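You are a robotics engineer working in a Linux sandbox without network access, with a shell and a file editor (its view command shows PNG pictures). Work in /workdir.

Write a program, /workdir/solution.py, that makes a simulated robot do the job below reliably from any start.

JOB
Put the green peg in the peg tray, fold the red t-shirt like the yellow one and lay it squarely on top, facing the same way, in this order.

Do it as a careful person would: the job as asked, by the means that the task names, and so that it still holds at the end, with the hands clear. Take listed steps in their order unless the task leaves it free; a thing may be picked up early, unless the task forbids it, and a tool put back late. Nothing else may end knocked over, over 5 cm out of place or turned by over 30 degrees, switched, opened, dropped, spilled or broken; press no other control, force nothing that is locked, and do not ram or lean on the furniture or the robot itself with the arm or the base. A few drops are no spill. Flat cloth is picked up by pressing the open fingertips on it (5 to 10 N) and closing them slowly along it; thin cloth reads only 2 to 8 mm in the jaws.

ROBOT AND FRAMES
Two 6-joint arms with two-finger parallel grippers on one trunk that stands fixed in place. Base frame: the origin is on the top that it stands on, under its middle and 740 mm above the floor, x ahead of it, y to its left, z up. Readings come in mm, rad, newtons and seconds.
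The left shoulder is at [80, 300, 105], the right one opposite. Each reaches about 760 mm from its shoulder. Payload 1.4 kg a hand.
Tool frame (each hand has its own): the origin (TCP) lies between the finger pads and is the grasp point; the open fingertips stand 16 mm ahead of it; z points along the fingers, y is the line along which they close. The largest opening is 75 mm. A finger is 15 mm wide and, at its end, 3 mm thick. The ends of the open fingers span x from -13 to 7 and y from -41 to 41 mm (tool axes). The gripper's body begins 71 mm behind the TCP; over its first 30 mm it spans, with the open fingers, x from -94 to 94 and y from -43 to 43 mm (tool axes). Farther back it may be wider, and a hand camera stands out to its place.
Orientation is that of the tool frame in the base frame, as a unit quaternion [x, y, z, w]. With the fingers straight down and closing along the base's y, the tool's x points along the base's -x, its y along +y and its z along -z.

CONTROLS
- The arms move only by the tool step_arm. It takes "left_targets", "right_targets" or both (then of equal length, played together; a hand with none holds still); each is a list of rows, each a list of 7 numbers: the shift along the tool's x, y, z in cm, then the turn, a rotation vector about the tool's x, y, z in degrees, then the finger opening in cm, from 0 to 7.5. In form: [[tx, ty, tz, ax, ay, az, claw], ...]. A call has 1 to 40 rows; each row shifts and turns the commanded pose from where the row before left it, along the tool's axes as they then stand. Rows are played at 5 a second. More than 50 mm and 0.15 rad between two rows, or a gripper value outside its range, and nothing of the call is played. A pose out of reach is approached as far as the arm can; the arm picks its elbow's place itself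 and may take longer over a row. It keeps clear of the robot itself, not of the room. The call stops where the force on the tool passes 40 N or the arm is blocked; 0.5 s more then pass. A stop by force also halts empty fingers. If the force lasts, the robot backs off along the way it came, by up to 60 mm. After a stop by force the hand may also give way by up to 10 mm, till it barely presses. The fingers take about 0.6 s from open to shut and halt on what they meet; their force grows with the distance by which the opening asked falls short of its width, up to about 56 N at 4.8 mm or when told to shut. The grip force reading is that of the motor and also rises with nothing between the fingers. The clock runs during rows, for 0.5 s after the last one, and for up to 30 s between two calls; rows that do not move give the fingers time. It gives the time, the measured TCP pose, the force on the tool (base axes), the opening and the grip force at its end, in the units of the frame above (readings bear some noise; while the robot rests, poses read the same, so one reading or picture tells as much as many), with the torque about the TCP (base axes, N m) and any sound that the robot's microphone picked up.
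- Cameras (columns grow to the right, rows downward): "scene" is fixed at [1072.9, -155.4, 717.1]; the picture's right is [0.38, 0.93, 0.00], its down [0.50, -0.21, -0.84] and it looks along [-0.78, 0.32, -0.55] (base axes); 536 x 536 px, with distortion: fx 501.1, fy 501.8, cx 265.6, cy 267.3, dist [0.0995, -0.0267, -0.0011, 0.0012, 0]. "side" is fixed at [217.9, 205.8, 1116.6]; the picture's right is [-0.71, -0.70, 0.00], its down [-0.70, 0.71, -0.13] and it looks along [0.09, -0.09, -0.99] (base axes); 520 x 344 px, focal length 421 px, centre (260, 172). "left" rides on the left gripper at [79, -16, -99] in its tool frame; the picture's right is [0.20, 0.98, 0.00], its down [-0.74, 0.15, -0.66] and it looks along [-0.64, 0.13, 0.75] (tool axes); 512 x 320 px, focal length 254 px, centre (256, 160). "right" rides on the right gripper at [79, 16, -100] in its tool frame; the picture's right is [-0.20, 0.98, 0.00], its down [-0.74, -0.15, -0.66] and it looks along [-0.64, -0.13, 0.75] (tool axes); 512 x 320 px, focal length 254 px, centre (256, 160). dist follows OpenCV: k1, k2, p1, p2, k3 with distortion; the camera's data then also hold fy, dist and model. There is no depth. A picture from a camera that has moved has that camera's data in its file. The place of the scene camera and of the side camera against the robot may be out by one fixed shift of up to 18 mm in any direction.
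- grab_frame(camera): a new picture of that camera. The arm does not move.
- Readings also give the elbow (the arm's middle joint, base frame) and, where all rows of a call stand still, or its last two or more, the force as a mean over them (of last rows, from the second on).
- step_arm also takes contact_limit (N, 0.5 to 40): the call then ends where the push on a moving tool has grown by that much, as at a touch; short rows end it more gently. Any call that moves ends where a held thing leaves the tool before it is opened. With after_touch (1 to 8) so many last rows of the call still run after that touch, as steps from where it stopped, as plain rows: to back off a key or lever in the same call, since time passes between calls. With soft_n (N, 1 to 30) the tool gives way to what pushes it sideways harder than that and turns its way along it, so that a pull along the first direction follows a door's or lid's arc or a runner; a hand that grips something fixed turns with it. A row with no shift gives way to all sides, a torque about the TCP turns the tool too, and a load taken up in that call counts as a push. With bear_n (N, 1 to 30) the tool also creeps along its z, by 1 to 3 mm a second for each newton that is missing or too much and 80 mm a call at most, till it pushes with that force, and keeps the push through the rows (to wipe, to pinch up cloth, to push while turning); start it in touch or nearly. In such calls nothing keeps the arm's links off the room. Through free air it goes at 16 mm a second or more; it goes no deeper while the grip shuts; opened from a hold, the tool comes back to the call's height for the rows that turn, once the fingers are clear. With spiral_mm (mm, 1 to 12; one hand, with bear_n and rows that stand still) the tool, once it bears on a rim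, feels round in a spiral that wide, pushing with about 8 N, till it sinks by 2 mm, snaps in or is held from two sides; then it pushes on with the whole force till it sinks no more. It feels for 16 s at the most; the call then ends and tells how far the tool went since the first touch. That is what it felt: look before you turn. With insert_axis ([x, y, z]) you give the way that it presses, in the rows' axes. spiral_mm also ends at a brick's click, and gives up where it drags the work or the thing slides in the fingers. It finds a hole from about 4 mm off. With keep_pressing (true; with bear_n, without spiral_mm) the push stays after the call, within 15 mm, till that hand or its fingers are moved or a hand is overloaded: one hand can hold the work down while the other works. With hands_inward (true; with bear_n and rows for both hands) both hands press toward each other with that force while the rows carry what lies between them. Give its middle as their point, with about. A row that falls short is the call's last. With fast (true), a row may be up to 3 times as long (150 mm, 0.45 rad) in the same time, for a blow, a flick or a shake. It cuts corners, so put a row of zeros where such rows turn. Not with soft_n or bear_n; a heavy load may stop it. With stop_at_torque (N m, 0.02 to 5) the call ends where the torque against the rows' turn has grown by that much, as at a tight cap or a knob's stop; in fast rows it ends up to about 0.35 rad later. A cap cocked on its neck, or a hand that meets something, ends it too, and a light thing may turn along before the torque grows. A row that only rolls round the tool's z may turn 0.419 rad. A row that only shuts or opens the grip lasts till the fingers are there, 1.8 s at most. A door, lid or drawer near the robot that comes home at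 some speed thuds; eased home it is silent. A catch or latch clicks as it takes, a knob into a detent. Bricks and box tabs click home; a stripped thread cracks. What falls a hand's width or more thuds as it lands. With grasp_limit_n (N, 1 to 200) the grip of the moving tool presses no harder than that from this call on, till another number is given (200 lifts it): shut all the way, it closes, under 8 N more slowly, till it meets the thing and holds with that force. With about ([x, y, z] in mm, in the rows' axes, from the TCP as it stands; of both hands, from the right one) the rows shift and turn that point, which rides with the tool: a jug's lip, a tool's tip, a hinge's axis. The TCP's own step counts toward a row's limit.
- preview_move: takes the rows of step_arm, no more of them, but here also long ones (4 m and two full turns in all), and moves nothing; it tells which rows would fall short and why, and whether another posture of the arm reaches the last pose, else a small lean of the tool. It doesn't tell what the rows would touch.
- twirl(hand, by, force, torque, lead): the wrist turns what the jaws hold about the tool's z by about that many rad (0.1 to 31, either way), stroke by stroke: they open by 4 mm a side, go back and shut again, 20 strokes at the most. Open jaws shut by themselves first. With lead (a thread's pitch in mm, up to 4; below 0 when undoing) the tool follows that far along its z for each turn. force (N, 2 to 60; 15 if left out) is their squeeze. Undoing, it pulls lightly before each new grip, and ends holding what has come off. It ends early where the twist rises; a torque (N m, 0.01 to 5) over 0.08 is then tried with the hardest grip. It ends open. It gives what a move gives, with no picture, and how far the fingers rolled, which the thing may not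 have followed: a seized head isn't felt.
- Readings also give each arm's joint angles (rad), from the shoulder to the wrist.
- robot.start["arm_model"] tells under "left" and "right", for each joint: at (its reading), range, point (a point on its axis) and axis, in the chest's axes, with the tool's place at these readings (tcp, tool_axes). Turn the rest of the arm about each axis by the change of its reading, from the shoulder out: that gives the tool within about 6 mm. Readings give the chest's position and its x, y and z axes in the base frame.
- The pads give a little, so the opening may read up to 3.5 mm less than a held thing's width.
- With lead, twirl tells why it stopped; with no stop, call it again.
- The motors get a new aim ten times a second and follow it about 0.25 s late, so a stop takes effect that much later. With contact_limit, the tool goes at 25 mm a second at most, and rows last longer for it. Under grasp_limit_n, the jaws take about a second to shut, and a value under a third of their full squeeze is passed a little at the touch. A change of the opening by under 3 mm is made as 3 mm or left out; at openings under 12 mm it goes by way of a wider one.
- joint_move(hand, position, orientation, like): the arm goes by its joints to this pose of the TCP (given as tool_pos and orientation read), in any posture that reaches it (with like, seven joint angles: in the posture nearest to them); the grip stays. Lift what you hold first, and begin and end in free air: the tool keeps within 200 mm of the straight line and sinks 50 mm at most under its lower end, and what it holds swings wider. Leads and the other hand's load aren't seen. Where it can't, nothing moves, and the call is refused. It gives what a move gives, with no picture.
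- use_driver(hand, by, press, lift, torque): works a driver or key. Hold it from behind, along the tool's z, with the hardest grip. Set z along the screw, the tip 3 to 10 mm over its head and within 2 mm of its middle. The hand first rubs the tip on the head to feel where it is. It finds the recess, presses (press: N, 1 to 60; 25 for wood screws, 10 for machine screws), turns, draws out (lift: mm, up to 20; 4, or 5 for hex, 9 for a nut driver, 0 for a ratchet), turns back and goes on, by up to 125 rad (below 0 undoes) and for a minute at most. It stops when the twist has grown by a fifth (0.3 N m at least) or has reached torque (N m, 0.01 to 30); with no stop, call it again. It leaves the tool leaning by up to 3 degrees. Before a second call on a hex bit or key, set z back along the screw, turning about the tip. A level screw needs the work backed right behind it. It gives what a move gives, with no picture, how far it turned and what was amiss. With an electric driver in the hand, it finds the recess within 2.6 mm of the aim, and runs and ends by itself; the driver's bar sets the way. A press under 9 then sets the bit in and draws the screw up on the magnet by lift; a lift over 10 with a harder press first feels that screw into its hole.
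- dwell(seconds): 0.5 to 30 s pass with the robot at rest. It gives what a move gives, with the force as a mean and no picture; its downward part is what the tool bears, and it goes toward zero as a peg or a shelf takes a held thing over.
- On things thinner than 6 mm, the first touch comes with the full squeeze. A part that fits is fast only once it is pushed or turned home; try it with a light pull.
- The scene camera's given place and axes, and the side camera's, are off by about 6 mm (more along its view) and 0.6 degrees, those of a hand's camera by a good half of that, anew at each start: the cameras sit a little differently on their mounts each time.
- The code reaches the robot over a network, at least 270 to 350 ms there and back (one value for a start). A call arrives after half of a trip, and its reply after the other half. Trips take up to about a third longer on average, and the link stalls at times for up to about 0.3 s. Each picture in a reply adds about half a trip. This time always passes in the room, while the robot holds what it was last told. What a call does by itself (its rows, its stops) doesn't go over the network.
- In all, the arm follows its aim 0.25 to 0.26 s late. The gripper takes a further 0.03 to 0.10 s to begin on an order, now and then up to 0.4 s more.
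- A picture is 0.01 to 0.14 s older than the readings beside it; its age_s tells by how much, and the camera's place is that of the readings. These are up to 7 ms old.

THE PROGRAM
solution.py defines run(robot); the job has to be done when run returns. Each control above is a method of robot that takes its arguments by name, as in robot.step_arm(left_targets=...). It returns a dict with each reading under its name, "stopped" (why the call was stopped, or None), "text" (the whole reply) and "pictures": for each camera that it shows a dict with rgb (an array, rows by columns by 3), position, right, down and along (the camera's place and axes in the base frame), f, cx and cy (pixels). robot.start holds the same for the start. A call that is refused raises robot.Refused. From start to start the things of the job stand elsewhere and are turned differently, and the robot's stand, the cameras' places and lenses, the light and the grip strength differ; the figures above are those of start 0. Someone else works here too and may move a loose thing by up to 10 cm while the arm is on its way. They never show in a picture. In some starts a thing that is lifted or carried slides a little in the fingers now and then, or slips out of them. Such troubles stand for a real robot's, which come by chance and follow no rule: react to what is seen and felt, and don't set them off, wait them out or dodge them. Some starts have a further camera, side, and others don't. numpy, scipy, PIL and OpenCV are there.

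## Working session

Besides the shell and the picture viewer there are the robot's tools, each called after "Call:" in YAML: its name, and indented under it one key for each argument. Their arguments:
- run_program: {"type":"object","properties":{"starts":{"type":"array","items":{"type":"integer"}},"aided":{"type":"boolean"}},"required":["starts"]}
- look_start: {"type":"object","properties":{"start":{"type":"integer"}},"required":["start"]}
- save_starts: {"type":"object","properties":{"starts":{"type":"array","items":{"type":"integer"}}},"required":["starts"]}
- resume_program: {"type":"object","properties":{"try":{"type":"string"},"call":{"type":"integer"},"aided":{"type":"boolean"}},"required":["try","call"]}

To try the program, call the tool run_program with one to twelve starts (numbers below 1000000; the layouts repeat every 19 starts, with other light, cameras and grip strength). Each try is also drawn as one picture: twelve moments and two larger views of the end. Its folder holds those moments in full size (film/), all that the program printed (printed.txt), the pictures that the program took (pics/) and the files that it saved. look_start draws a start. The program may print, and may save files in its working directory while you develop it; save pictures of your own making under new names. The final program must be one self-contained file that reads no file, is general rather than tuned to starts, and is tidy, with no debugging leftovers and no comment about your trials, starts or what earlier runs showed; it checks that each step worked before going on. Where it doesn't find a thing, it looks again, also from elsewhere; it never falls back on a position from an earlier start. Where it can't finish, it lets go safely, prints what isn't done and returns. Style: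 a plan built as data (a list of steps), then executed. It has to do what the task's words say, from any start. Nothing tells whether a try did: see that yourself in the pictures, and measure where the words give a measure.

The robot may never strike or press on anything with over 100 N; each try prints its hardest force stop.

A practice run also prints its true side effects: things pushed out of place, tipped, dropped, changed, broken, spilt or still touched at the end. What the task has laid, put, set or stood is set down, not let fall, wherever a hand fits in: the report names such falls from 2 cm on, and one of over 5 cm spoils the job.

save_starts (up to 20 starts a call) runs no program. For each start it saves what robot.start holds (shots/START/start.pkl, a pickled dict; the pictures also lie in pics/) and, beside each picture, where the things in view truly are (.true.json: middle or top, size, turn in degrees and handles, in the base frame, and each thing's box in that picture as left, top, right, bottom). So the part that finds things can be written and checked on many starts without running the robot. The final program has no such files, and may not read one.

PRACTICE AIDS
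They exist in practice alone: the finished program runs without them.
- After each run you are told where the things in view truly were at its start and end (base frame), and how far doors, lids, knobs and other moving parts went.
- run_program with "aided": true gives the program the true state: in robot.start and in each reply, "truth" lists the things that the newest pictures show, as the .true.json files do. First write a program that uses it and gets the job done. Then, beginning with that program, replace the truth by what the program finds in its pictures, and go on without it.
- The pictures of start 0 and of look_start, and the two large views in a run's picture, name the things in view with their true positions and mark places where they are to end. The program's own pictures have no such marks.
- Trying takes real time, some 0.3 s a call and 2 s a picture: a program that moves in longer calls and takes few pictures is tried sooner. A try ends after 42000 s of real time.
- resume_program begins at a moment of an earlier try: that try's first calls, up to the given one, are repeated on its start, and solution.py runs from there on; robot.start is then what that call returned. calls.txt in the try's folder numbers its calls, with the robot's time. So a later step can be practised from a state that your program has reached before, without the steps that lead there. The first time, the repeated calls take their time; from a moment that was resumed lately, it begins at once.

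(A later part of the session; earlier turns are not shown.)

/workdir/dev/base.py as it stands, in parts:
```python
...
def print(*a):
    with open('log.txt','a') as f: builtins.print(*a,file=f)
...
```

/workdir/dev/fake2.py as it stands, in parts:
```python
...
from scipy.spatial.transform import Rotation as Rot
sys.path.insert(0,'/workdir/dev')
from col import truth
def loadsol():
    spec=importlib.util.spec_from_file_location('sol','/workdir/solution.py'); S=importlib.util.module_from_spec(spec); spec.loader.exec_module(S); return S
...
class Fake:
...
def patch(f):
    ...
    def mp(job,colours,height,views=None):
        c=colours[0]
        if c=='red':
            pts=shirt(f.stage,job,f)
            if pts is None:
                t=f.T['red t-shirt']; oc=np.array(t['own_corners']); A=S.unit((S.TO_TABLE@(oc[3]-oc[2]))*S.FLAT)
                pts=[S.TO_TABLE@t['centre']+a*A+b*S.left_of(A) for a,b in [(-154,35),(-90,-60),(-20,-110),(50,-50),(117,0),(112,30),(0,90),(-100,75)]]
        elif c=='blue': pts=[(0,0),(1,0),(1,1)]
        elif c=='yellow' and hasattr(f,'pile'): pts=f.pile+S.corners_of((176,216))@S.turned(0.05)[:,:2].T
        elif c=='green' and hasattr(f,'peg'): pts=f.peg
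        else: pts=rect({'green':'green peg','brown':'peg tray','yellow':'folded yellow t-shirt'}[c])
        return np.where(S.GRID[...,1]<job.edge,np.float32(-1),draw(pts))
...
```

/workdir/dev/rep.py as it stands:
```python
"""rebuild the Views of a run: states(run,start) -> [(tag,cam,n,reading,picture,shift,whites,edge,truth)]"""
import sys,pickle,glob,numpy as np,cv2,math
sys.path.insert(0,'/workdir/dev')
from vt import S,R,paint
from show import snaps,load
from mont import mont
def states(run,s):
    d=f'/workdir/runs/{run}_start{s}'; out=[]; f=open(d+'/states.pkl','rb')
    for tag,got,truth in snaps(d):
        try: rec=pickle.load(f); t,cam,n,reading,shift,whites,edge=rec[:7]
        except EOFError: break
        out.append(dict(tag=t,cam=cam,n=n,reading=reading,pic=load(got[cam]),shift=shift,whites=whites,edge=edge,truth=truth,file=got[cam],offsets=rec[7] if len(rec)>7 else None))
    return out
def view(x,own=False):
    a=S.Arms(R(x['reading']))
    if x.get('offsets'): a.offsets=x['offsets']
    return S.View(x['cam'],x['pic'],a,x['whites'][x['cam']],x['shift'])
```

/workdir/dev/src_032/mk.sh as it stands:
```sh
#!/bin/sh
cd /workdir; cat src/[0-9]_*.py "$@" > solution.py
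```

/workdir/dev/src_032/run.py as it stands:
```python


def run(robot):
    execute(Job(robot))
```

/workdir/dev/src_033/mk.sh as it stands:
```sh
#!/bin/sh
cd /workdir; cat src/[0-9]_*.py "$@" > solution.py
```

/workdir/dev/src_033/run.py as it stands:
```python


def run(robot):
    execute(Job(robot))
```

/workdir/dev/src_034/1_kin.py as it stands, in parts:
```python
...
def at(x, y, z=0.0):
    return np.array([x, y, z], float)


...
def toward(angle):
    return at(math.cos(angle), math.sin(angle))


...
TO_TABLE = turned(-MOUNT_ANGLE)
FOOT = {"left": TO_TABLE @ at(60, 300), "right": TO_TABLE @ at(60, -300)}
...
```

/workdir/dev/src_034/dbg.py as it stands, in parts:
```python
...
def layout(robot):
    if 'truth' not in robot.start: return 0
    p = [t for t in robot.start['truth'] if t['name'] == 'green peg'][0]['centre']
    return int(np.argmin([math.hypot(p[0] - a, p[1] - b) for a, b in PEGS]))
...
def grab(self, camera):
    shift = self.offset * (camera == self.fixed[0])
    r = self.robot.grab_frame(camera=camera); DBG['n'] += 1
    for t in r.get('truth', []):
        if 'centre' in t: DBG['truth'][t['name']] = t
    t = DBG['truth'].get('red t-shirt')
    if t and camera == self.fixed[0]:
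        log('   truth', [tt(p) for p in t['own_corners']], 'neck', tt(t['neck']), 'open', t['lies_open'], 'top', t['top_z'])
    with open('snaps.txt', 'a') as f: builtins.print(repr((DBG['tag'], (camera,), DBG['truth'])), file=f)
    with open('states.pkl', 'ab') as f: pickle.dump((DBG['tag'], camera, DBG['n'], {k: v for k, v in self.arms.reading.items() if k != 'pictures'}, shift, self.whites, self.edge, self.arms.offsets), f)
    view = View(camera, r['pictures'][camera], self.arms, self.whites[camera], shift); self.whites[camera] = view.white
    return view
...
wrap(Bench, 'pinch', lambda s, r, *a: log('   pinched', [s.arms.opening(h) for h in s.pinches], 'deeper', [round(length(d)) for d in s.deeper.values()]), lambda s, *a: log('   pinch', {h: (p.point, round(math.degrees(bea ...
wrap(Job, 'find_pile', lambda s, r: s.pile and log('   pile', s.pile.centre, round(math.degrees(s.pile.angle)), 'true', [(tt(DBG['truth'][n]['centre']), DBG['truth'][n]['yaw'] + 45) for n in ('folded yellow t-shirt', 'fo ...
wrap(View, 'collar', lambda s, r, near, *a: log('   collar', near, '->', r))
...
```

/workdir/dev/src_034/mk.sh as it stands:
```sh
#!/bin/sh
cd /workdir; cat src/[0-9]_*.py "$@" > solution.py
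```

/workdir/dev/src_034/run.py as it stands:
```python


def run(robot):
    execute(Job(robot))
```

```bash
cd /workdir && cat > dev/fake3.py <<'EOF'
"""dry run on random new layouts: python3 dev/fake3.py first last"""
import sys,os,glob,copy,math,time,numpy as np
sys.path.insert(0,'/workdir/dev')
import fake2 as F
def layout(f,S,rng):
    T=f.T=copy.deepcopy(f.T); edge=-332 if (S.TO_TABLE@T['folded yellow t-shirt']['centre'])[1]>-190 else -382
    while True:
        heap=S.at(rng.uniform(110,470),rng.uniform(-205,-70)); pile=S.at(rng.uniform(430,815),edge+rng.uniform(152,178)); tray=S.at(rng.uniform(480,750),rng.uniform(-20,150)); peg=S.at(rng.uniform(-60,300),rng.uniform(edge+65,-35))
        L=S.length
        if pile[0]-heap[0]>212 and L(tray-pile)>215 and L(tray-heap)>260 and L(peg-heap)>175 and L(peg)>115 and L(heap)>200 and L(tray-S.FOOT['left'])<520: break
    def put(n,p,yaw=None):
        T[n]['centre']=list(S.TO_TABLE.T@(p+T[n]['centre'][2]*S.UP))
        if yaw is not None: T[n]['yaw']=yaw
    ang=rng.uniform(0,66); py=rng.uniform(82,100)
    put('red t-shirt',heap); put('folded yellow t-shirt',pile,py-45); put('folded blue t-shirt',pile,py-45); put('peg tray',tray,rng.uniform(-45,45)+45); put('green peg',peg,rng.uniform(0,180))
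    T['red t-shirt']['own_corners']=[[0,0,0],[0,0,0],[0,0,0],list(S.TO_TABLE.T@S.toward(math.radians(ang)))]
    return 'edge %d heap %.0f %.0f %.0f pile %.0f %.0f %.0f tray %.0f %.0f %.0f peg %.0f %.0f %.0f'%(edge,*heap[:2],ang,*pile[:2],py,*tray[:2],T['peg tray']['yaw']-45,*peg[:2],T['green peg']['yaw']-45)
d='/tmp/fk%s'%sys.argv[1]; os.makedirs(d,exist_ok=True); os.chdir(d)
for n in range(int(sys.argv[1]),int(sys.argv[2])+1):
    for x in glob.glob('*'): os.remove(x)
    S=F.S=F.loadsol(); f=F.Fake(3 if n%3==0 else 0); words=layout(f,S,np.random.default_rng(n)); F.patch(f); print('start',n,words,end=' '); S.run(f)
    print(''.join(l[:170].rstrip()+'\n' for l in open('log.txt') if any(k in l for k in ('WARN','SETB','SHORT','Error'))),end='',flush=True)
EOF
src/mk.sh src/dbg.py dev/r21.py; (timeout 560 python3 dev/fake3.py 0 29 > /tmp/g1.txt 2>&1 &  timeout 560 python3 dev/fake3.py 30 59 > /tmp/g2.txt 2>&1; wait); src/mk.sh src/run.py; cat /tmp/g1.txt /tmp/g2.txt | grep -c Done; cat /tmp/g1.txt /tmp/g2.txt | grep -B1 -v "^start.*Done" | grep -v '^--' | cut -c1-150 | uniq | head -70
```

```text
60
start 6 edge -332 heap 222 -86 51 pile 455 -157 90 tray 703 132 -45 peg -38 -212 80 Done.
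WARN open_heap OWN left [336.9  -3.3 126.4]
start 7 edge -382 heap 206 -86 34 pile 626 -208 98 tray 653 106 -12 peg -27 -164 63 Done.
WARN open_heap OWN left [278.3 -21.1  -4.7]
start 27 edge -332 heap 216 -78 50 pile 585 -175 87 tray 712 134 26 peg 49 -185 36 Done.
WARN open_heap OWN left [366.6  11.4 133.7]
start 46 edge -382 heap 134 -191 42 pile 580 -222 91 tray 548 123 0 peg -57 -266 78 Done.
WARN open_heap OWN right [  20.4 -296.2  125.3]
start 49 edge -382 heap 117 -186 55 pile 734 -229 92 tray 710 47 33 peg -48 -289 77 Done.
WARN open_heap OWN right [  17.4 -303.7  121.4]
start 53 edge -382 heap 286 -72 40 pile 714 -229 91 tray 703 87 -3 peg 111 -128 -29 Done.
WARN open_heap OWN left [348.    0.3  -5.2]
start 58 edge -382 heap 221 -86 35 pile 524 -225 99 tray 708 4 3 peg 50 -278 4 Done.
WARN open_heap OWN left [287.7 -21.5  -6.2]
```

```bash
cd /workdir && cat dev/r33.py; cat dev/r21.py; cat dev/fin.py | head -40
```

```text
def run(robot):
    n = layout(robot); job = Job(robot)
    if n in (14, 15, 16, 17, 18): job.fixed = ['scene']
    DBG['scene']=('lay_on_pile','return_pile')
    def slabs(s, r, *a):
        T = {t['name']: t for t in robot.grab_frame(camera='side')['truth'] if 'centre' in t}
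        with open('snaps.txt', 'a') as f: builtins.print(repr(('slab', ('side',), {})), file=f)
        with open('states.pkl', 'ab') as f: pickle.dump(('slab', 'side', DBG['n'], {k: v for k, v in s.arms.reading.items() if k != 'pictures'}, s.offset, s.whites, s.edge), f)
        DBG['n'] += 1; DBG['truth'].update(T)
        log('   SLAB', [(n[7:-8], tt(T[n]['centre']), T[n]['yaw'] + 45) for n in ('folded yellow t-shirt', 'folded blue t-shirt') if n in T])
    if 'truth' in robot.start and hasattr(robot, 'twirl'):
        wrap(Job, 'draw_pile', slabs); wrap(Job, 'push_pile', slabs)
        wrap(Bench, 'touch', None, lambda s, posture, *a: log('   touch', {h: pose_of(h, q)[0] for h, q in posture.items()}))
    log('VARIANT',n,job.fixed); execute(job)
def run(robot):
    n = layout(robot); job = Job(robot)
    DBG['scene']=('lay_on_pile','return_pile')
    def slabs(s, r, *a):
        T = {t['name']: t for t in robot.grab_frame(camera='side')['truth'] if 'centre' in t}
        with open('snaps.txt', 'a') as f: builtins.print(repr(('slab', ('side',), {})), file=f)
        with open('states.pkl', 'ab') as f: pickle.dump(('slab', 'side', DBG['n'], {k: v for k, v in s.arms.reading.items() if k != 'pictures'}, s.offset, s.whites, s.edge), f)
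        DBG['n'] += 1; DBG['truth'].update(T)
        log('   SLAB', [(n[7:-8], tt(T[n]['centre']), T[n]['yaw'] + 45) for n in ('folded yellow t-shirt', 'folded blue t-shirt') if n in T])
    if 'truth' in robot.start and hasattr(robot, 'twirl'):
        wrap(Job, 'draw_pile', slabs); wrap(Job, 'push_pile', slabs)
        wrap(Bench, 'touch', None, lambda s, posture, *a: log('   touch', {h: pose_of(h, q)[0] for h, q in posture.items()}))
    log('VARIANT',n,job.fixed); execute(job)
"""python3 dev/fin.py RUN: packet against the pile, after laying and at the end"""
import sys; sys.path.insert(0,'/workdir/dev')
from rep import *
run=sys.argv[1]; only=sys.argv[2:]; ims=[]
for d in sorted(glob.glob(f'/workdir/runs/{run}_start*'),key=lambda d:int(d.split('start')[1])):
    s=d.split('start')[1]
    if only and s not in only: continue
    st=states(run,s); side=[x for x in st if x['cam']=='side' and x['tag']!='slab']
    names=[x['tag'] for x in side]
    if 'lay_on_pile' not in names: continue
    lay=[x for x in side if x['tag']=='lay_on_pile'][-1]; end=side[-1]; sc=[x for x in st if x['cam']=='scene' and x['tag']=='lay_on_pile']
    line=f'{s:>4}'
    for x in (lay,end):
        T=x['truth']; r=T['red t-shirt']; c=S.TO_TABLE@r['centre']; cs=np.array([S.TO_TABLE@p for p in r['corners']])
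        Vv,Uu=np.meshgrid(np.arange(c[1]+160,c[1]-160,-1.),np.arange(c[0]-150,c[0]+150,1.),indexing='ij'); v=view(x)
        im=cv2.remap(v.picture['rgb'][:,:,::-1].copy(),v.pixels(np.dstack([Uu,Vv,0*Uu+55])),None,cv2.INTER_CUBIC); im=np.uint8(np.clip(im*(170/max(1,np.percentile(im,80))),0,255))
        px=lambda p:(int(p[0]-c[0]+150),int(c[1]+160-p[1]))
        if x is lay:
            cl=c
            y=T['folded yellow t-shirt']; yc=S.TO_TABLE@y['centre']; a=math.radians(y['yaw']+45); up=S.toward(a); rt=-S.left_of(up)
            cv2.polylines(im,[np.array([px(p) for p in cs])],True,(0,255,0),1)
            cv2.polylines(im,[np.array([px(yc+p[0]*up+p[1]*rt) for p in S.corners_of((216,176))])],True,(0,255,255),1)
            q=[((p-yc)@rt,(p-yc)@up) for p in cs]; q.sort(key=lambda p:math.atan2(p[1],p[0])); n=S.TO_TABLE@r['neck']-yc
            line+=' LL LR UR UL '+' '.join('(%+4.0f %+4.0f)'%p for p in q)+' neck (%+4.0f %+4.0f z%2.0f) mid (%+3.0f %+3.0f) top %d yaw %d'%(n@rt,n@up,r['neck'][2],(c-yc)@rt,(c-yc)@up,r['top_z'],y['yaw']+45)
        cv2.putText(im,s,(5,15),0,0.5,(0,255,255),1); ims.append(im)
    if sc:
        x=sc[-1]; v=view(x); p=v.pixels(cl[None])[0]; im=cv2.getRectSubPix(v.picture['rgb'][:,:,::-1].copy(),(225,240),tuple(map(float,p))); im=cv2.resize(im,(300,320),interpolation=cv2.INTER_CUBIC)
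        ims.append(np.uint8(np.clip(im*(170/np.percentile(im,80)),0,255)))
    else: ims.append(ims[-1]*0)
    print(line)
cv2.imwrite('/workdir/dev/o.png',mont(ims,6))
```

```bash
cd /workdir && sed "s/    if n in (14, 15, 16, 17, 18): job.fixed = \['scene'\]/    job.fixed = ['scene']/" dev/r33.py > dev/r35.py && src/mk.sh src/dbg.py dev/r35.py && cp -r src dev/src_035 && grep -n "job.fixed = " solution.py
```

```text
1415:    job.fixed = ['scene']
```

Call:
run_program:
  starts: [532,533,534,535,536,537,538,539,540,541,542,543]
  aided: true

```text
start 532: the program ran to its end; ended at 251 s after 102 calls; force stops 0; side effects: none; picture: runs/035_start532/film.png
truly, at the start (base frame, mm): green peg middle [252.0, -82.0, 8.0], turned 65.0 degrees; peg tray top [421.0, 533.0, 5.0], turned 42.0 degrees; red t-shirt middle [318.0, 105.0, 26.0], its own corners (two of the hem, then the upper outer ends) [[306.0, 119.0, 1.0], [310.0, 52.0, 1.0], [313.0, 10.0, 5.0], [293.0, 200.0, 1.0]], the middle of its top edge [266.0, 2.0, 1.0], 24% lying open; folded yellow t-shirt middle [606.0, 292.0, 31.0], turned 46.0 degrees; folded blue t-shirt middle [605.0, 289.0, 10.0], turned 43.0 degrees; peg tray middle [421.0, 533.0, 15.0], turned 42.0 degrees; blue peg middle [410.0, 552.0, 13.0], turned 45.0 degrees
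truly, at the end (base frame, mm): green peg middle [433.0, 523.0, 13.0], turned -139.0 degrees; peg tray top [421.0, 533.0, 5.0], turned 42.0 degrees; red t-shirt middle [604.0, 279.0, 54.0], its own corners (two of the hem, then the upper outer ends) [[561.0, 338.0, 53.0], [612.0, 368.0, 63.0], [581.0, 266.0, 51.0], [596.0, 348.0, 42.0]], the middle of its top edge [512.0, 358.0, 41.0], 29% lying open; blue peg middle [410.0, 552.0, 13.0], turned 45.0 degrees; peg tray middle [421.0, 533.0, 15.0], turned 42.0 degrees
Done.

start 533: the program ran to its end; ended at 239 s after 99 calls; force stops 0; side effects: none; picture: runs/035_start533/film.png
truly, at the start (base frame, mm): green peg middle [206.0, -194.0, 8.0], turned 13.0 degrees; peg tray top [354.0, 400.0, 5.0], turned 45.0 degrees; red t-shirt middle [334.0, 126.0, 26.0], its own corners (two of the hem, then the upper outer ends) [[331.0, 145.0, 1.0], [298.0, 87.0, 1.0], [278.0, 50.0, 5.0], [365.0, 220.0, 1.0]], the middle of its top edge [235.0, 68.0, 1.0], 24% lying open; peg tray middle [354.0, 400.0, 15.0], turned 45.0 degrees; blue peg middle [342.0, 420.0, 13.0], turned 48.0 degrees; folded yellow t-shirt middle [573.0, 264.0, 31.0], turned 41.0 degrees; folded blue t-shirt middle [575.0, 263.0, 10.0], turned 38.0 degrees
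truly, at the end (base frame, mm): green peg middle [362.0, 398.0, 13.0], turned 48.0 degrees; peg tray top [354.0, 400.0, 5.0], turned 45.0 degrees; red t-shirt middle [562.0, 267.0, 54.0], its own corners (two of the hem, then the upper outer ends) [[469.0, 323.0, 43.0], [517.0, 347.0, 43.0], [508.0, 265.0, 57.0], [574.0, 315.0, 43.0]], the middle of its top edge [485.0, 346.0, 44.0], 27% lying open; blue peg middle [342.0, 420.0, 13.0], turned 48.0 degrees; peg tray middle [354.0, 400.0, 15.0], turned 45.0 degrees
Done.

start 534: the program ran to its end; ended at 269 s after 104 calls; force stops 0; side effects: none; picture: runs/035_start534/film.png
truly, at the start (base frame, mm): green peg middle [263.0, -172.0, 8.0], turned -179.0 degrees; peg tray top [401.0, 439.0, 5.0], turned 61.0 degrees; red t-shirt middle [369.0, 138.0, 26.0], its own corners (two of the hem, then the upper outer ends) [[369.0, 157.0, 1.0], [328.0, 104.0, 1.0], [302.0, 70.0, 5.0], [414.0, 226.0, 1.0]], the middle of its top edge [262.0, 95.0, 1.0], 24% lying open; peg tray middle [401.0, 439.0, 15.0], turned 61.0 degrees; blue peg middle [384.0, 454.0, 13.0], turned 64.0 degrees; folded yellow t-shirt middle [663.0, 351.0, 31.0], turned 50.0 degrees; folded blue t-shirt middle [658.0, 347.0, 10.0], turned 47.0 degrees
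truly, at the end (base frame, mm): green peg middle [412.0, 435.0, 13.0], turned 66.0 degrees; peg tray top [401.0, 439.0, 5.0], turned 61.0 degrees; red t-shirt middle [640.0, 340.0, 54.0], its own corners (two of the hem, then the upper outer ends) [[560.0, 398.0, 43.0], [580.0, 387.0, 45.0], [596.0, 348.0, 51.0], [666.0, 376.0, 42.0]], the middle of its top edge [547.0, 397.0, 53.0], 27% lying open; blue peg middle [384.0, 454.0, 13.0], turned 64.0 degrees; peg tray middle [401.0, 439.0, 15.0], turned 61.0 degrees
Done.

start 535: the program ran to its end; ended at 254 s after 107 calls; force stops 0; side effects: none; picture: runs/035_start535/film.png
truly, at the start (base frame, mm): green peg middle [315.0, -24.0, 8.0], turned 12.0 degrees; peg tray top [390.0, 568.0, 5.0], turned 9.0 degrees; red t-shirt middle [294.0, 173.0, 26.0], its own corners (two of the hem, then the upper outer ends) [[281.0, 187.0, 1.0], [284.0, 121.0, 1.0], [287.0, 78.0, 5.0], [270.0, 269.0, 1.0]], the middle of its top edge [241.0, 71.0, 1.0], 24% lying open; peg tray middle [390.0, 568.0, 15.0], turned 9.0 degrees; folded yellow t-shirt middle [660.0, 421.0, 31.0], turned 41.0 degrees; folded blue t-shirt middle [661.0, 420.0, 10.0], turned 39.0 degrees; blue peg middle [391.0, 590.0, 13.0], turned 12.0 degrees
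truly, at the end (base frame, mm): green peg middle [393.0, 551.0, 13.0], turned 9.0 degrees; peg tray top [390.0, 566.0, 5.0], turned 8.0 degrees; red t-shirt middle [638.0, 407.0, 54.0], its own corners (two of the hem, then the upper outer ends) [[557.0, 448.0, 43.0], [577.0, 467.0, 43.0], [597.0, 389.0, 51.0], [632.0, 459.0, 42.0]], the middle of its top edge [545.0, 474.0, 43.0], 28% lying open; blue peg middle [392.0, 589.0, 13.0], turned 11.0 degrees; peg tray middle [390.0, 566.0, 15.0], turned 8.0 degrees
Done.

start 536: the program ran to its end; ended at 246 s after 101 calls; force stops 0; side effects: none; picture: runs/035_start536/film.png
truly, at the start (base frame, mm): green peg middle [235.0, -58.0, 8.0], turned 9.0 degrees; peg tray top [349.0, 503.0, 5.0], turned 50.0 degrees; red t-shirt middle [322.0, 81.0, 26.0], its own corners (two of the hem, then the upper outer ends) [[316.0, 99.0, 1.0], [296.0, 35.0, 1.0], [283.0, -5.0, 5.0], [333.0, 179.0, 1.0]], the middle of its top edge [237.0, 4.0, 1.0], 24% lying open; peg tray middle [349.0, 503.0, 15.0], turned 50.0 degrees; folded yellow t-shirt middle [615.0, 364.0, 31.0], turned 46.0 degrees; folded blue t-shirt middle [614.0, 361.0, 10.0], turned 43.0 degrees; blue peg middle [336.0, 521.0, 13.0], turned 53.0 degrees
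truly, at the end (base frame, mm): green peg middle [358.0, 496.0, 13.0], turned 49.0 degrees; peg tray top [349.0, 503.0, 5.0], turned 50.0 degrees; red t-shirt middle [611.0, 346.0, 53.0], its own corners (two of the hem, then the upper outer ends) [[513.0, 396.0, 43.0], [557.0, 402.0, 43.0], [574.0, 336.0, 51.0], [624.0, 383.0, 43.0]], the middle of its top edge [521.0, 416.0, 48.0], 28% lying open; blue peg middle [336.0, 521.0, 13.0], turned 53.0 degrees; peg tray middle [349.0, 503.0, 15.0], turned 50.0 degrees
Done.

start 537: the program ran to its end; ended at 253 s after 100 calls; force stops 0; side effects: none; picture: runs/035_start537/film.png
truly, at the start (base frame, mm): green peg middle [181.0, -95.0, 8.0], turned 174.0 degrees; peg tray top [321.0, 423.0, 5.0], turned 76.0 degrees; red t-shirt middle [230.0, 71.0, 26.0], its own corners (two of the hem, then the upper outer ends) [[219.0, 87.0, 1.0], [213.0, 20.0, 1.0], [210.0, -22.0, 5.0], [219.0, 169.0, 1.0]], the middle of its top edge [163.0, -23.0, 1.0], 24% lying open; folded yellow t-shirt middle [541.0, 309.0, 31.0], turned 52.0 degrees; folded blue t-shirt middle [536.0, 304.0, 10.0], turned 50.0 degrees; peg tray middle [321.0, 423.0, 15.0], turned 76.0 degrees; blue peg middle [301.0, 433.0, 13.0], turned 79.0 degrees
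truly, at the end (base frame, mm): green peg middle [334.0, 421.0, 13.0], turned -103.0 degrees; peg tray top [321.0, 423.0, 5.0], turned 76.0 degrees; red t-shirt middle [520.0, 290.0, 53.0], its own corners (two of the hem, then the upper outer ends) [[464.0, 357.0, 43.0], [466.0, 379.0, 45.0], [490.0, 285.0, 50.0], [541.0, 333.0, 43.0]], the middle of its top edge [452.0, 380.0, 48.0], 28% lying open; blue peg middle [301.0, 433.0, 13.0], turned 79.0 degrees; peg tray middle [321.0, 423.0, 15.0], turned 76.0 degrees
Not done: fold its sides and lay it squarely on the pile (the t-shirt lies neither halved on the table nor squarely on the pile).

start 538: the program ran to its end; ended at 370 s after 139 calls; force stops 0; side effects: none; picture: runs/035_start538/film.png
truly, at the start (base frame, mm): green peg middle [191.0, -144.0, 8.0], turned 41.0 degrees; peg tray top [422.0, 605.0, 5.0], turned 17.0 degrees; red t-shirt middle [394.0, 234.0, 26.0], its own corners (two of the hem, then the upper outer ends) [[389.0, 253.0, 1.0], [361.0, 192.0, 1.0], [344.0, 153.0, 5.0], [416.0, 331.0, 1.0]], the middle of its top edge [300.0, 168.0, 1.0], 24% lying open; folded yellow t-shirt middle [658.0, 424.0, 31.0], turned 53.0 degrees; folded blue t-shirt middle [652.0, 419.0, 10.0], turned 50.0 degrees; peg tray middle [422.0, 605.0, 15.0], turned 17.0 degrees; blue peg middle [420.0, 627.0, 13.0], turned 20.0 degrees
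truly, at the end (base frame, mm): green peg middle [425.0, 589.0, 13.0], turned -163.0 degrees; peg tray top [422.0, 605.0, 5.0], turned 17.0 degrees; red t-shirt middle [299.0, -28.0, -6.0], its own corners (two of the hem, then the upper outer ends) [[326.0, 97.0, 3.0], [426.0, -13.0, -60.0], [396.0, -108.0, -136.0], [170.0, 113.0, 2.0]], the middle of its top edge [365.0, 40.0, 7.0], 42% lying open; blue peg middle [420.0, 627.0, 13.0], turned 20.0 degrees; peg tray middle [422.0, 605.0, 15.0], turned 17.0 degrees
Not done: fold its sides and lay it squarely on the pile (it did not come out right).

start 539: the program ran to its end; ended at 265 s after 105 calls; force stops 0; side effects: none; picture: runs/035_start539/film.png
truly, at the start (base frame, mm): green peg middle [225.0, 153.0, 8.0], turned -87.0 degrees; peg tray top [386.0, 538.0, 5.0], turned 30.0 degrees; red t-shirt middle [406.0, 141.0, 26.0], its own corners (two of the hem, then the upper outer ends) [[400.0, 159.0, 1.0], [377.0, 96.0, 1.0], [363.0, 56.0, 5.0], [420.0, 239.0, 1.0]], the middle of its top edge [317.0, 67.0, 1.0], 24% lying open; peg tray middle [386.0, 538.0, 15.0], turned 30.0 degrees; blue peg middle [379.0, 560.0, 13.0], turned 33.0 degrees; folded yellow t-shirt middle [691.0, 381.0, 31.0], turned 52.0 degrees; folded blue t-shirt middle [685.0, 376.0, 10.0], turned 50.0 degrees
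truly, at the end (base frame, mm): green peg middle [386.0, 532.0, 13.0], turned 31.0 degrees; peg tray top [386.0, 538.0, 5.0], turned 30.0 degrees; red t-shirt middle [687.0, 368.0, 52.0], its own corners (two of the hem, then the upper outer ends) [[597.0, 419.0, 45.0], [662.0, 426.0, 49.0], [661.0, 354.0, 54.0], [668.0, 443.0, 43.0]], the middle of its top edge [600.0, 447.0, 43.0], 30% lying open; blue peg middle [379.0, 560.0, 13.0], turned 33.0 degrees; peg tray middle [386.0, 538.0, 15.0], turned 30.0 degrees
Done.

start 540: the program ran to its end; ended at 252 s after 104 calls; force stops 0; side effects: none; picture: runs/035_start540/film.png
truly, at the start (base frame, mm): green peg middle [117.0, 15.0, 8.0], turned 165.0 degrees; peg tray top [410.0, 508.0, 5.0], turned 29.0 degrees; red t-shirt middle [405.0, 144.0, 26.0], its own corners (two of the hem, then the upper outer ends) [[401.0, 162.0, 1.0], [372.0, 102.0, 1.0], [355.0, 63.0, 5.0], [429.0, 240.0, 1.0]], the middle of its top edge [310.0, 79.0, 1.0], 24% lying open; peg tray middle [410.0, 508.0, 15.0], turned 29.0 degrees; blue peg middle [404.0, 530.0, 13.0], turned 32.0 degrees; folded yellow t-shirt middle [672.0, 448.0, 31.0], turned 46.0 degrees; folded blue t-shirt middle [671.0, 445.0, 10.0], turned 43.0 degrees
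truly, at the end (base frame, mm): green peg middle [416.0, 497.0, 13.0], turned -149.0 degrees; peg tray top [410.0, 508.0, 5.0], turned 29.0 degrees; red t-shirt middle [664.0, 440.0, 53.0], its own corners (two of the hem, then the upper outer ends) [[596.0, 462.0, 43.0], [582.0, 519.0, 43.0], [599.0, 421.0, 51.0], [676.0, 457.0, 51.0]], the middle of its top edge [573.0, 505.0, 52.0], 29% lying open; blue peg middle [404.0, 530.0, 13.0], turned 32.0 degrees; peg tray middle [410.0, 508.0, 15.0], turned 29.0 degrees
Done.

start 541: the program ran to its end; ended at 255 s after 104 calls; force stops 0; side effects: none; picture: runs/035_start541/film.png
truly, at the start (base frame, mm): green peg middle [317.0, -69.0, 8.0], turned -4.0 degrees; peg tray top [485.0, 485.0, 5.0], turned 32.0 degrees; red t-shirt middle [353.0, 203.0, 26.0], its own corners (two of the hem, then the upper outer ends) [[342.0, 218.0, 1.0], [336.0, 152.0, 1.0], [334.0, 110.0, 5.0], [341.0, 301.0, 1.0]], the middle of its top edge [287.0, 109.0, 1.0], 24% lying open; peg tray middle [485.0, 485.0, 15.0], turned 32.0 degrees; blue peg middle [477.0, 506.0, 13.0], turned 35.0 degrees; folded yellow t-shirt middle [676.0, 366.0, 31.0], turned 45.0 degrees; folded blue t-shirt middle [675.0, 363.0, 10.0], turned 43.0 degrees
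truly, at the end (base frame, mm): green peg middle [493.0, 477.0, 13.0], turned 35.0 degrees; peg tray top [485.0, 485.0, 5.0], turned 32.0 degrees; red t-shirt middle [659.0, 354.0, 54.0], its own corners (two of the hem, then the upper outer ends) [[558.0, 407.0, 39.0], [597.0, 412.0, 43.0], [612.0, 342.0, 54.0], [674.0, 392.0, 43.0]], the middle of its top edge [570.0, 425.0, 50.0], 28% lying open; blue peg middle [477.0, 506.0, 13.0], turned 35.0 degrees; peg tray middle [485.0, 485.0, 15.0], turned 32.0 degrees
Not done: fold its sides and lay it squarely on the pile (the t-shirt lies neither halved on the table nor squarely on the pile).

start 542: the program ran to its end; ended at 272 s after 111 calls; force stops 0; side effects: none; picture: runs/035_start542/film.png
truly, at the start (base frame, mm): green peg middle [196.0, -209.0, 8.0], turned 64.0 degrees; peg tray top [485.0, 513.0, 5.0], turned 62.0 degrees; red t-shirt middle [347.0, 131.0, 26.0], its own corners (two of the hem, then the upper outer ends) [[336.0, 147.0, 1.0], [332.0, 80.0, 1.0], [330.0, 38.0, 5.0], [334.0, 229.0, 1.0]], the middle of its top edge [283.0, 36.0, 1.0], 24% lying open; folded yellow t-shirt middle [562.0, 252.0, 31.0], turned 49.0 degrees; folded blue t-shirt middle [558.0, 249.0, 10.0], turned 47.0 degrees; peg tray middle [485.0, 513.0, 15.0], turned 62.0 degrees; blue peg middle [468.0, 528.0, 13.0], turned 65.0 degrees
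truly, at the end (base frame, mm): green peg middle [497.0, 502.0, 13.0], turned -118.0 degrees; peg tray top [485.0, 513.0, 5.0], turned 62.0 degrees; red t-shirt middle [536.0, 233.0, 52.0], its own corners (two of the hem, then the upper outer ends) [[425.0, 287.0, 43.0], [479.0, 288.0, 43.0], [491.0, 212.0, 52.0], [545.0, 269.0, 43.0]], the middle of its top edge [460.0, 311.0, 49.0], 29% lying open; blue peg middle [468.0, 528.0, 13.0], turned 65.0 degrees; peg tray middle [485.0, 513.0, 15.0], turned 62.0 degrees
Done.

start 543: the program ran to its end; ended at 259 s after 105 calls; force stops 0; side effects: none; picture: runs/035_start543/film.png
truly, at the start (base frame, mm): green peg middle [171.0, 18.0, 8.0], turned -142.0 degrees; peg tray top [388.0, 495.0, 5.0], turned 28.0 degrees; red t-shirt middle [348.0, 209.0, 26.0], its own corners (two of the hem, then the upper outer ends) [[343.0, 227.0, 1.0], [314.0, 167.0, 1.0], [296.0, 129.0, 5.0], [373.0, 304.0, 1.0]], the middle of its top edge [252.0, 145.0, 1.0], 24% lying open; peg tray middle [388.0, 495.0, 15.0], turned 28.0 degrees; blue peg middle [382.0, 516.0, 13.0], turned 31.0 degrees; folded yellow t-shirt middle [666.0, 438.0, 31.0], turned 51.0 degrees; folded blue t-shirt middle [661.0, 433.0, 10.0], turned 49.0 degrees
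truly, at the end (base frame, mm): green peg middle [387.0, 490.0, 13.0], turned 32.0 degrees; peg tray top [388.0, 495.0, 5.0], turned 28.0 degrees; red t-shirt middle [663.0, 449.0, 53.0], its own corners (two of the hem, then the upper outer ends) [[517.0, 446.0, 31.0], [581.0, 474.0, 43.0], [623.0, 421.0, 58.0], [670.0, 487.0, 43.0]], the middle of its top edge [572.0, 493.0, 51.0], 28% lying open; blue peg middle [381.0, 518.0, 13.0], turned 30.0 degrees; peg tray middle [388.0, 495.0, 15.0], turned 28.0 degrees
Done.
```

```bash
cd /workdir && src/mk.sh src/run.py && python3 dev/fin.py 035 | cut -c1-170
```

```text
 532 LL LR UR UL ( -83  -98) ( +86 -109) ( +84  +98) ( -98 +109) neck (  -1 +115 z41) mid ( -1  -6) top 83 yaw 87
 533 LL LR UR UL ( -79  -90) ( +70  -98) ( +91 +100) ( -86 +119) neck (  +3 +116 z44) mid ( -3  +6) top 81 yaw 86
 534 LL LR UR UL ( -82 -105) ( +84  -91) ( +81  +95) ( -92 +113) neck ( -15 +108 z53) mid ( -3  -1) top 81 yaw 83
 535 LL LR UR UL (-102  -96) ( +72 -112) ( +81 +101) ( -97 +102) neck (  +1 +109 z43) mid ( -9  -5) top 79 yaw 82
 536 LL LR UR UL ( -89  -96) ( +88  -99) ( +96 +100) ( -77 +120) neck (  +1 +118 z48) mid ( +2  +3) top 85 yaw 83
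 537 LL LR UR UL (-107  -88) ( +72 -101) ( +71 +113) ( -88 +121) neck (  +5 +116 z48) mid (-11  +4) top 77 yaw 87
 538 LL LR UR UL (-265 -232) ( -64 -169) ( -94  +32) (-303  +52) neck (-106  -67 z 6) mid (-195 -87) top 27 yaw 79
 539 LL LR UR UL (-100 -103) ( +71 -136) ( +92  +81) ( -96 +106) neck (  +6 +103 z43) mid ( -6 -13) top 70 yaw 90
 540 LL LR UR UL (-103 -112) ( +85  -98) ( +96  +97) ( -89  +91) neck ( +10 +103 z52) mid ( -5  -9) top 74 yaw 80
 541 LL LR UR UL ( -86  -83) ( +80  -96) ( +89 +108) ( -83 +128) neck (  -3 +125 z50) mid ( -3 +11) top 77 yaw 83
 542 LL LR UR UL ( -95 -100) ( +77 -104) ( +72 +102) (-100 +120) neck ( -10 +106 z49) mid (-13  -3) top 76 yaw 86
 543 LL LR UR UL ( -77  -98) ( +96 -102) ( +87 +105) ( -89 +121) neck (  +4  +97 z51) mid ( +7  -4) top 77 yaw 88
```

View /workdir/dev/o.png

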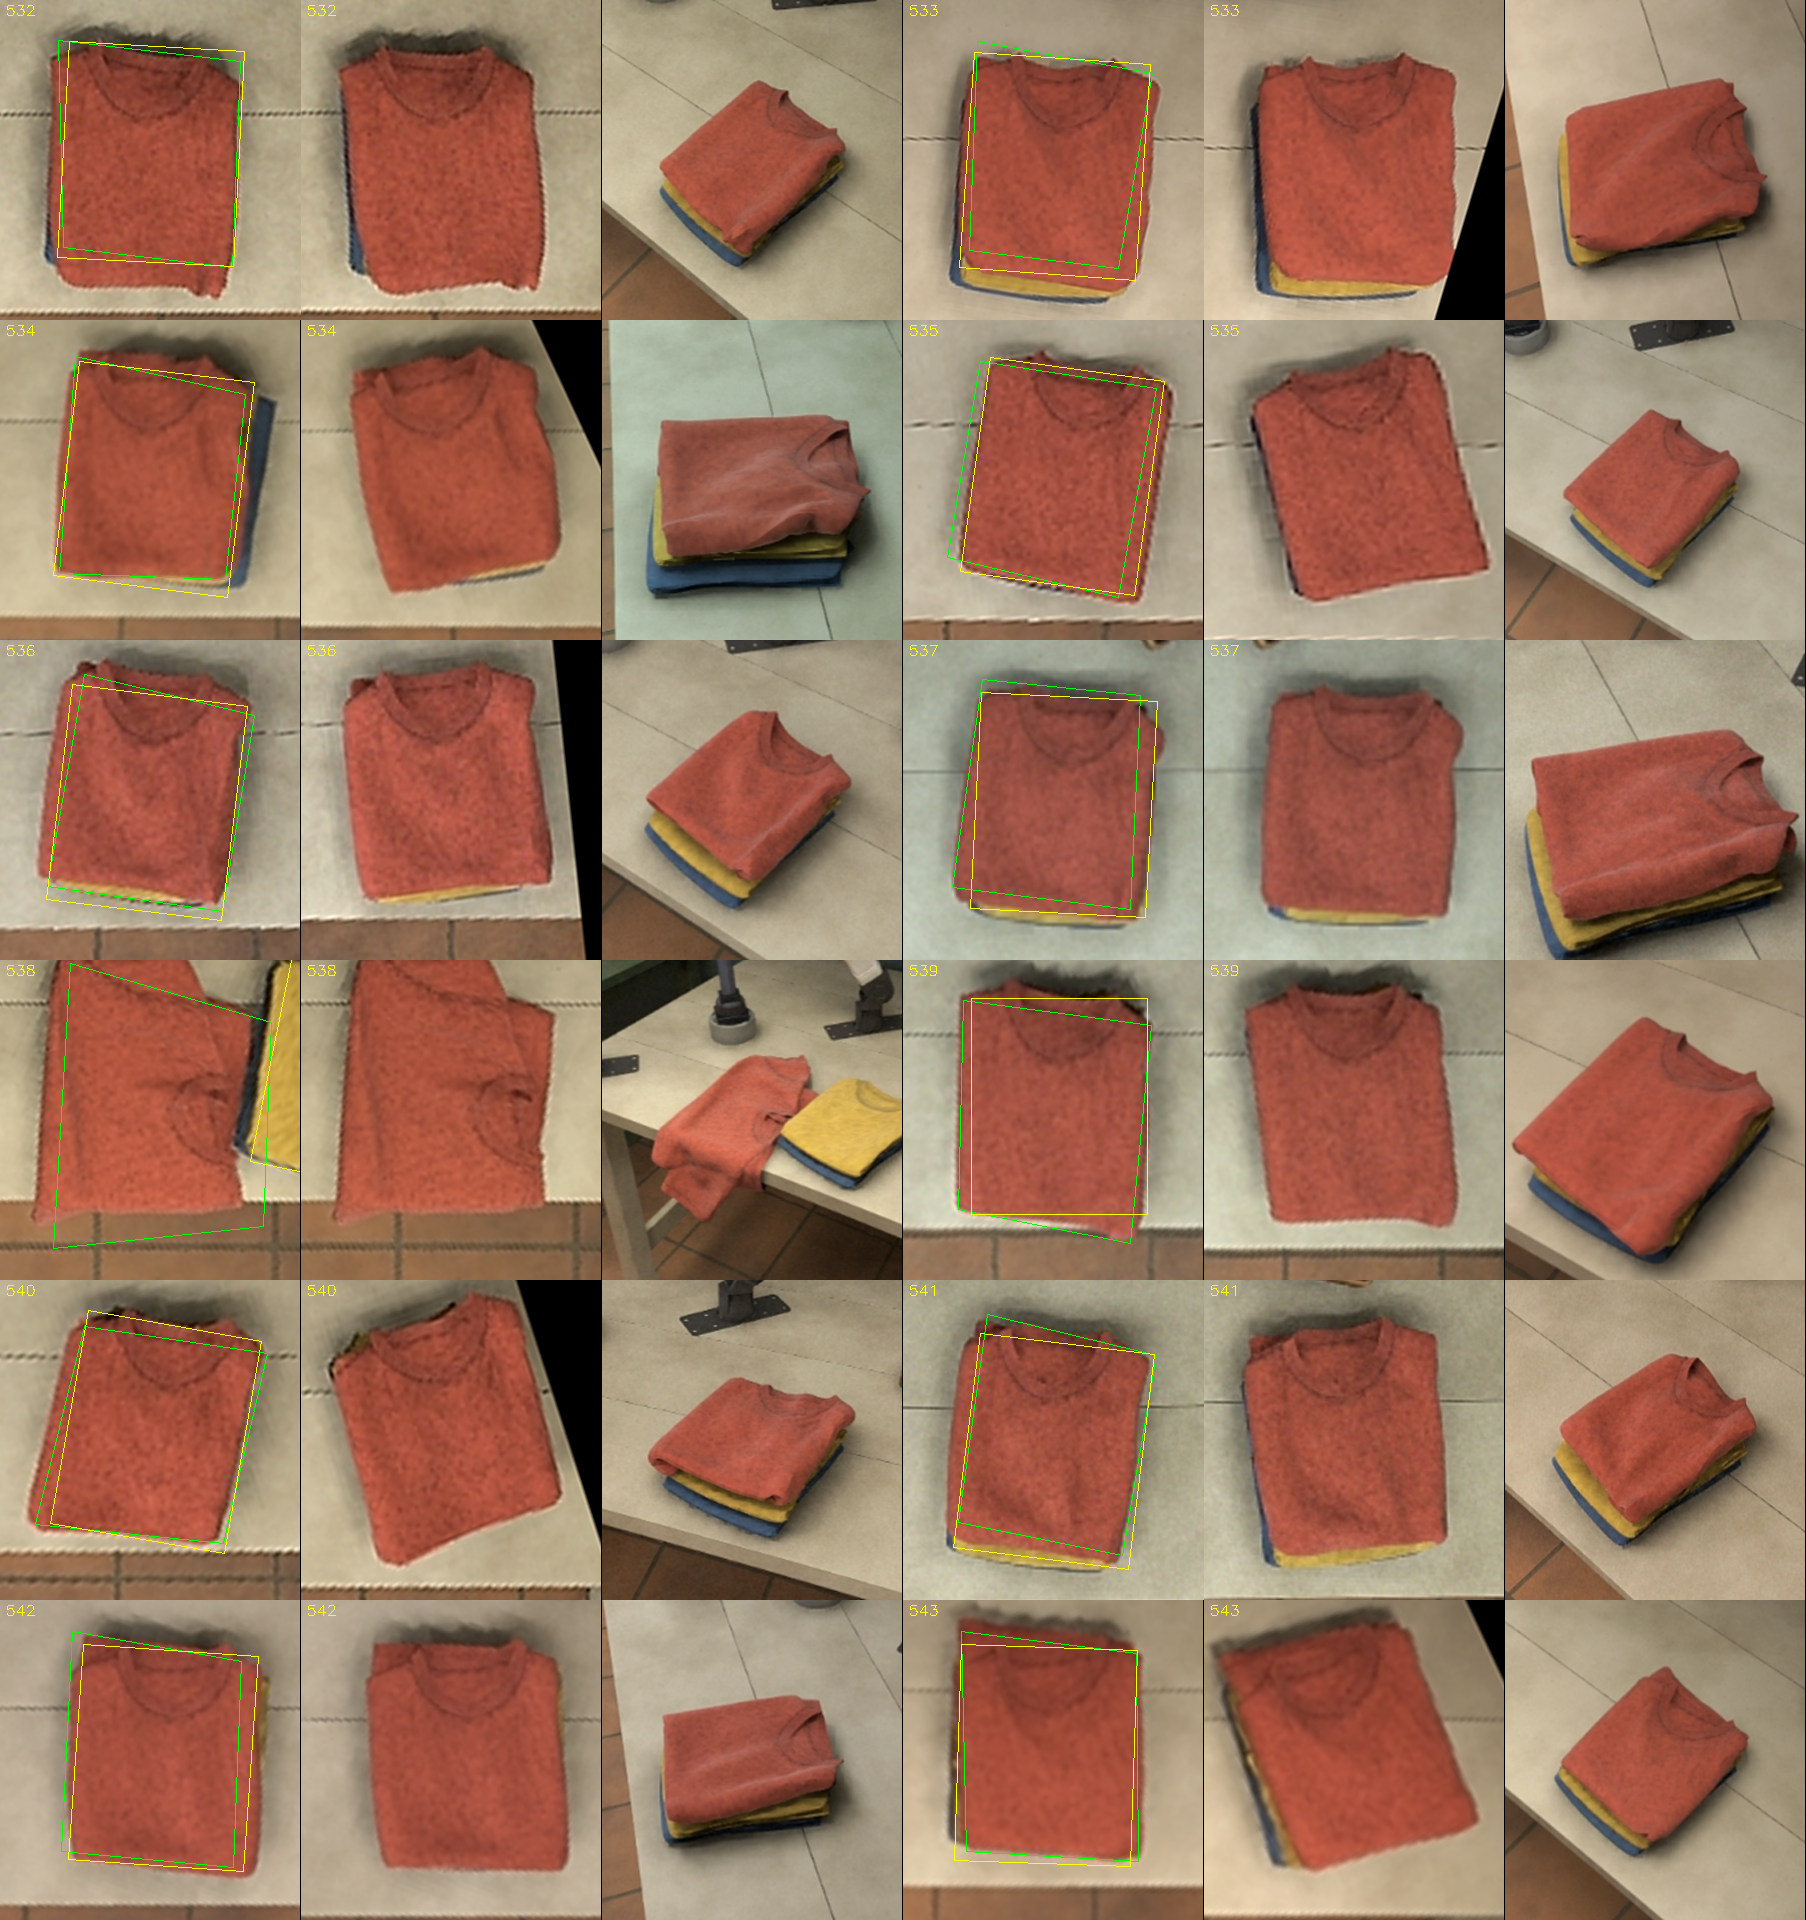

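```bash
cd /workdir && grep -v "^     \|^\[" runs/035_start538/log.txt | cut -c1-230 | sed -n '8,75p'
```

```text
   pile [ 742. -158.   39.] 98 true []
   done? put_peg False
== put_peg call 7
   box ['green'] Box(centre=array([ -16., -216.,   12.]), angle=np.float64(-0.06453491795729085), size=(100.0, 18.0))
   again ['green'] (array([ 46., -22.,   0.]), 0)
   again ['green'] (array([ 4., -2.,  0.]), -2)
   again ('brown', 'blue') (array([  7.5, -30. ,   0. ]), -2)
   truth [[454, -96, 1], [391, -120, 1], [351, -135, 5], [528, -60, 1]] neck [331, -93, 1] open 0.24 top 73.0
   box ('brown', 'blue', 'green') Box(centre=array([720., 138.,  30.]), angle=np.float64(-0.5236539030328639), size=(150.0, 85.0))
   pile [ 766. -182.   39.] 99 true [([765, -165, 31], 98.0), ([757, -165, 10], 95.0)]
   done? put_peg True
   pile [ 766. -182.   39.] 99 true [([765, -165, 31], 98.0), ([757, -165, 10], 95.0)]
   done? make_room True
   done? open_heap False
== open_heap call 21
   miss right [ 318.1 -126.1    1. ] -> [22. -2.  0.]
   miss left [527.1 -50.4   1. ] -> [  8.1 -23.9   0. ]
   pinch {'right': (array([ 318.1, -126.1,    1. ]), -160), 'left': (array([527.1, -50.4,   1. ]), 110)} misses {'left': array([  8.1, -23.9,   0. ]), 'right': array([22., -2.,  0.])}
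   pinched [3.2, 7.4] deeper [0, 0]
   truth [[497, -267, 6], [276, -363, -122], [130, -283, 1], [364, -43, 1]] neck [127, -39, 7] open 0.7 top 33.0
   done? open_heap True
   done? spread False
== spread call 32
   STANCE spread right [ 453.  -262.9    3. ] tilt 40 off 2 slant -0.1
   miss right [ 453.  -262.9    3. ] -> [23.8 -0.4  0. ]
   miss left [343.6 -18.5   2. ] -> [ 24. -18.   0.]
   pinch {'right': (array([ 453. , -262.9,    3. ]), 115), 'left': (array([343.6, -18.5,   2. ]), 25)} misses {'left': array([ 24., -18.,   0.]), 'right': array([23.8, -0.4,  0. ])}
   pinched [4.5, 8.0] deeper [0, 0]
   truth [[146, -66, 17], [47, -247, 9], [342, -345, -91], [407, -3, 25]] neck [494, -216, 3] open 0.82 top 33.0
   lie 452 -17 [ 481.  -268.8    0. ]
   done? spread True
   done? fold_in_half False
== fold_in_half call 43
   lie 452 -17 [ 481.  -268.8    0. ]
   hinge off/tilt [(0, 0), (19, 31), (16, 27), (8, 24), (0, 29)]
   hinge off/tilt [(0, 0), (19, 31), (16, 27), (8, 24), (0, 29)]
   miss left [320.5 -43.8   3. ] -> [ 14.1 -23.8   0. ]
   miss right [ 243.5 -297.4    3. ] -> [22.  2.  0.]
   pinch {'left': (array([320.5, -43.8,   3. ]), -17), 'right': (array([ 243.5, -297.4,    3. ]), 163)} misses {'left': array([ 14.1, -23.8,   0. ]), 'right': array([22.,  2.,  0.])}
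   pinched [3.8, 4.8] deeper [0, 0]
   hinge off/tilt [(1, 1), (1, 1), (8, 18), (17, 31), (18, 31)]
   hinge off/tilt [(14, 28), (11, 28), (8, 26), (3, 26), (2, 29), (2, 29)]
   hinge off/tilt [(2, 27)]
   hinge off/tilt [(2, 23)]
   hinge off/tilt [(5, 17), (9, 11)]
   truth [[301, -162, 3], [291, -310, -60], [204, -356, -136], [200, -40, 2]] neck [286, -230, 6] open 0.43 top 27.0
   done? fold_in_half True
   pile [ 766. -182.   39.] 99 true [([765, -165, 31], 98.0), ([757, -165, 10], 95.0)]
   done? fetch_pile False
== fetch_pile call 55
   STANCE fetch_pile left [ 724.8 -201.1   42. ] tilt 35 off 1 slant 0.0
   touch {'left': array([ 724.8, -201.1,   42. ])}
   SLAB [('yellow', [412, -182, 31], 87.0), ('blue', [414, -184, 10], 85.0)]
   truth [[301, -162, 3], [292, -310, -60], [204, -356, -136], [200, -40, 2]] neck [286, -230, 6] open 0.43 top 27.0
   pile [ 408. -198.   39.] 85 true [([412, -182, 31], 87.0), ([414, -184, 10], 85.0)]
   done? fetch_pile True
   done? lay_on_pile False
== lay_on_pile call 63
   collar [ 288.9 -231.5    8. ] -> (array([-0.4, 12. ,  0. ]), 0.15406768023967743)
   STANCE lay_on_pile right [  94.4 -327.     4. ] tilt 31 off 0 slant -0.0
   hinge off/tilt [(0, 23), (2, 25), (5, 31), (3, 43), (0, 46), (3, 51), (2, 41), (0, 29), (1, 27), (2, 22), (4, 19), (5, 19), (5, 18), (5, 19), (6, 18), (6, 17)]
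   touch {'right': array([ 443.9, -271.9,   42. ]), 'left': array([ 461.8, -132. ,   42. ])}
   there {'left': array([-4. , 12. , -1.4]), 'right': array([2. , 2. , 0.2])}
   miss right [  94.4 -327.     4. ] -> None
   SETBACK act the red t-shirt is not where it was
   truth [[301, -162, 3], [292, -310, -60], [204, -356, -136], [200, -40, 2]] neck [286, -230, 6] open 0.43 top 27.0
   done? lay_on_pile False
== lay_on_pile call 75
```

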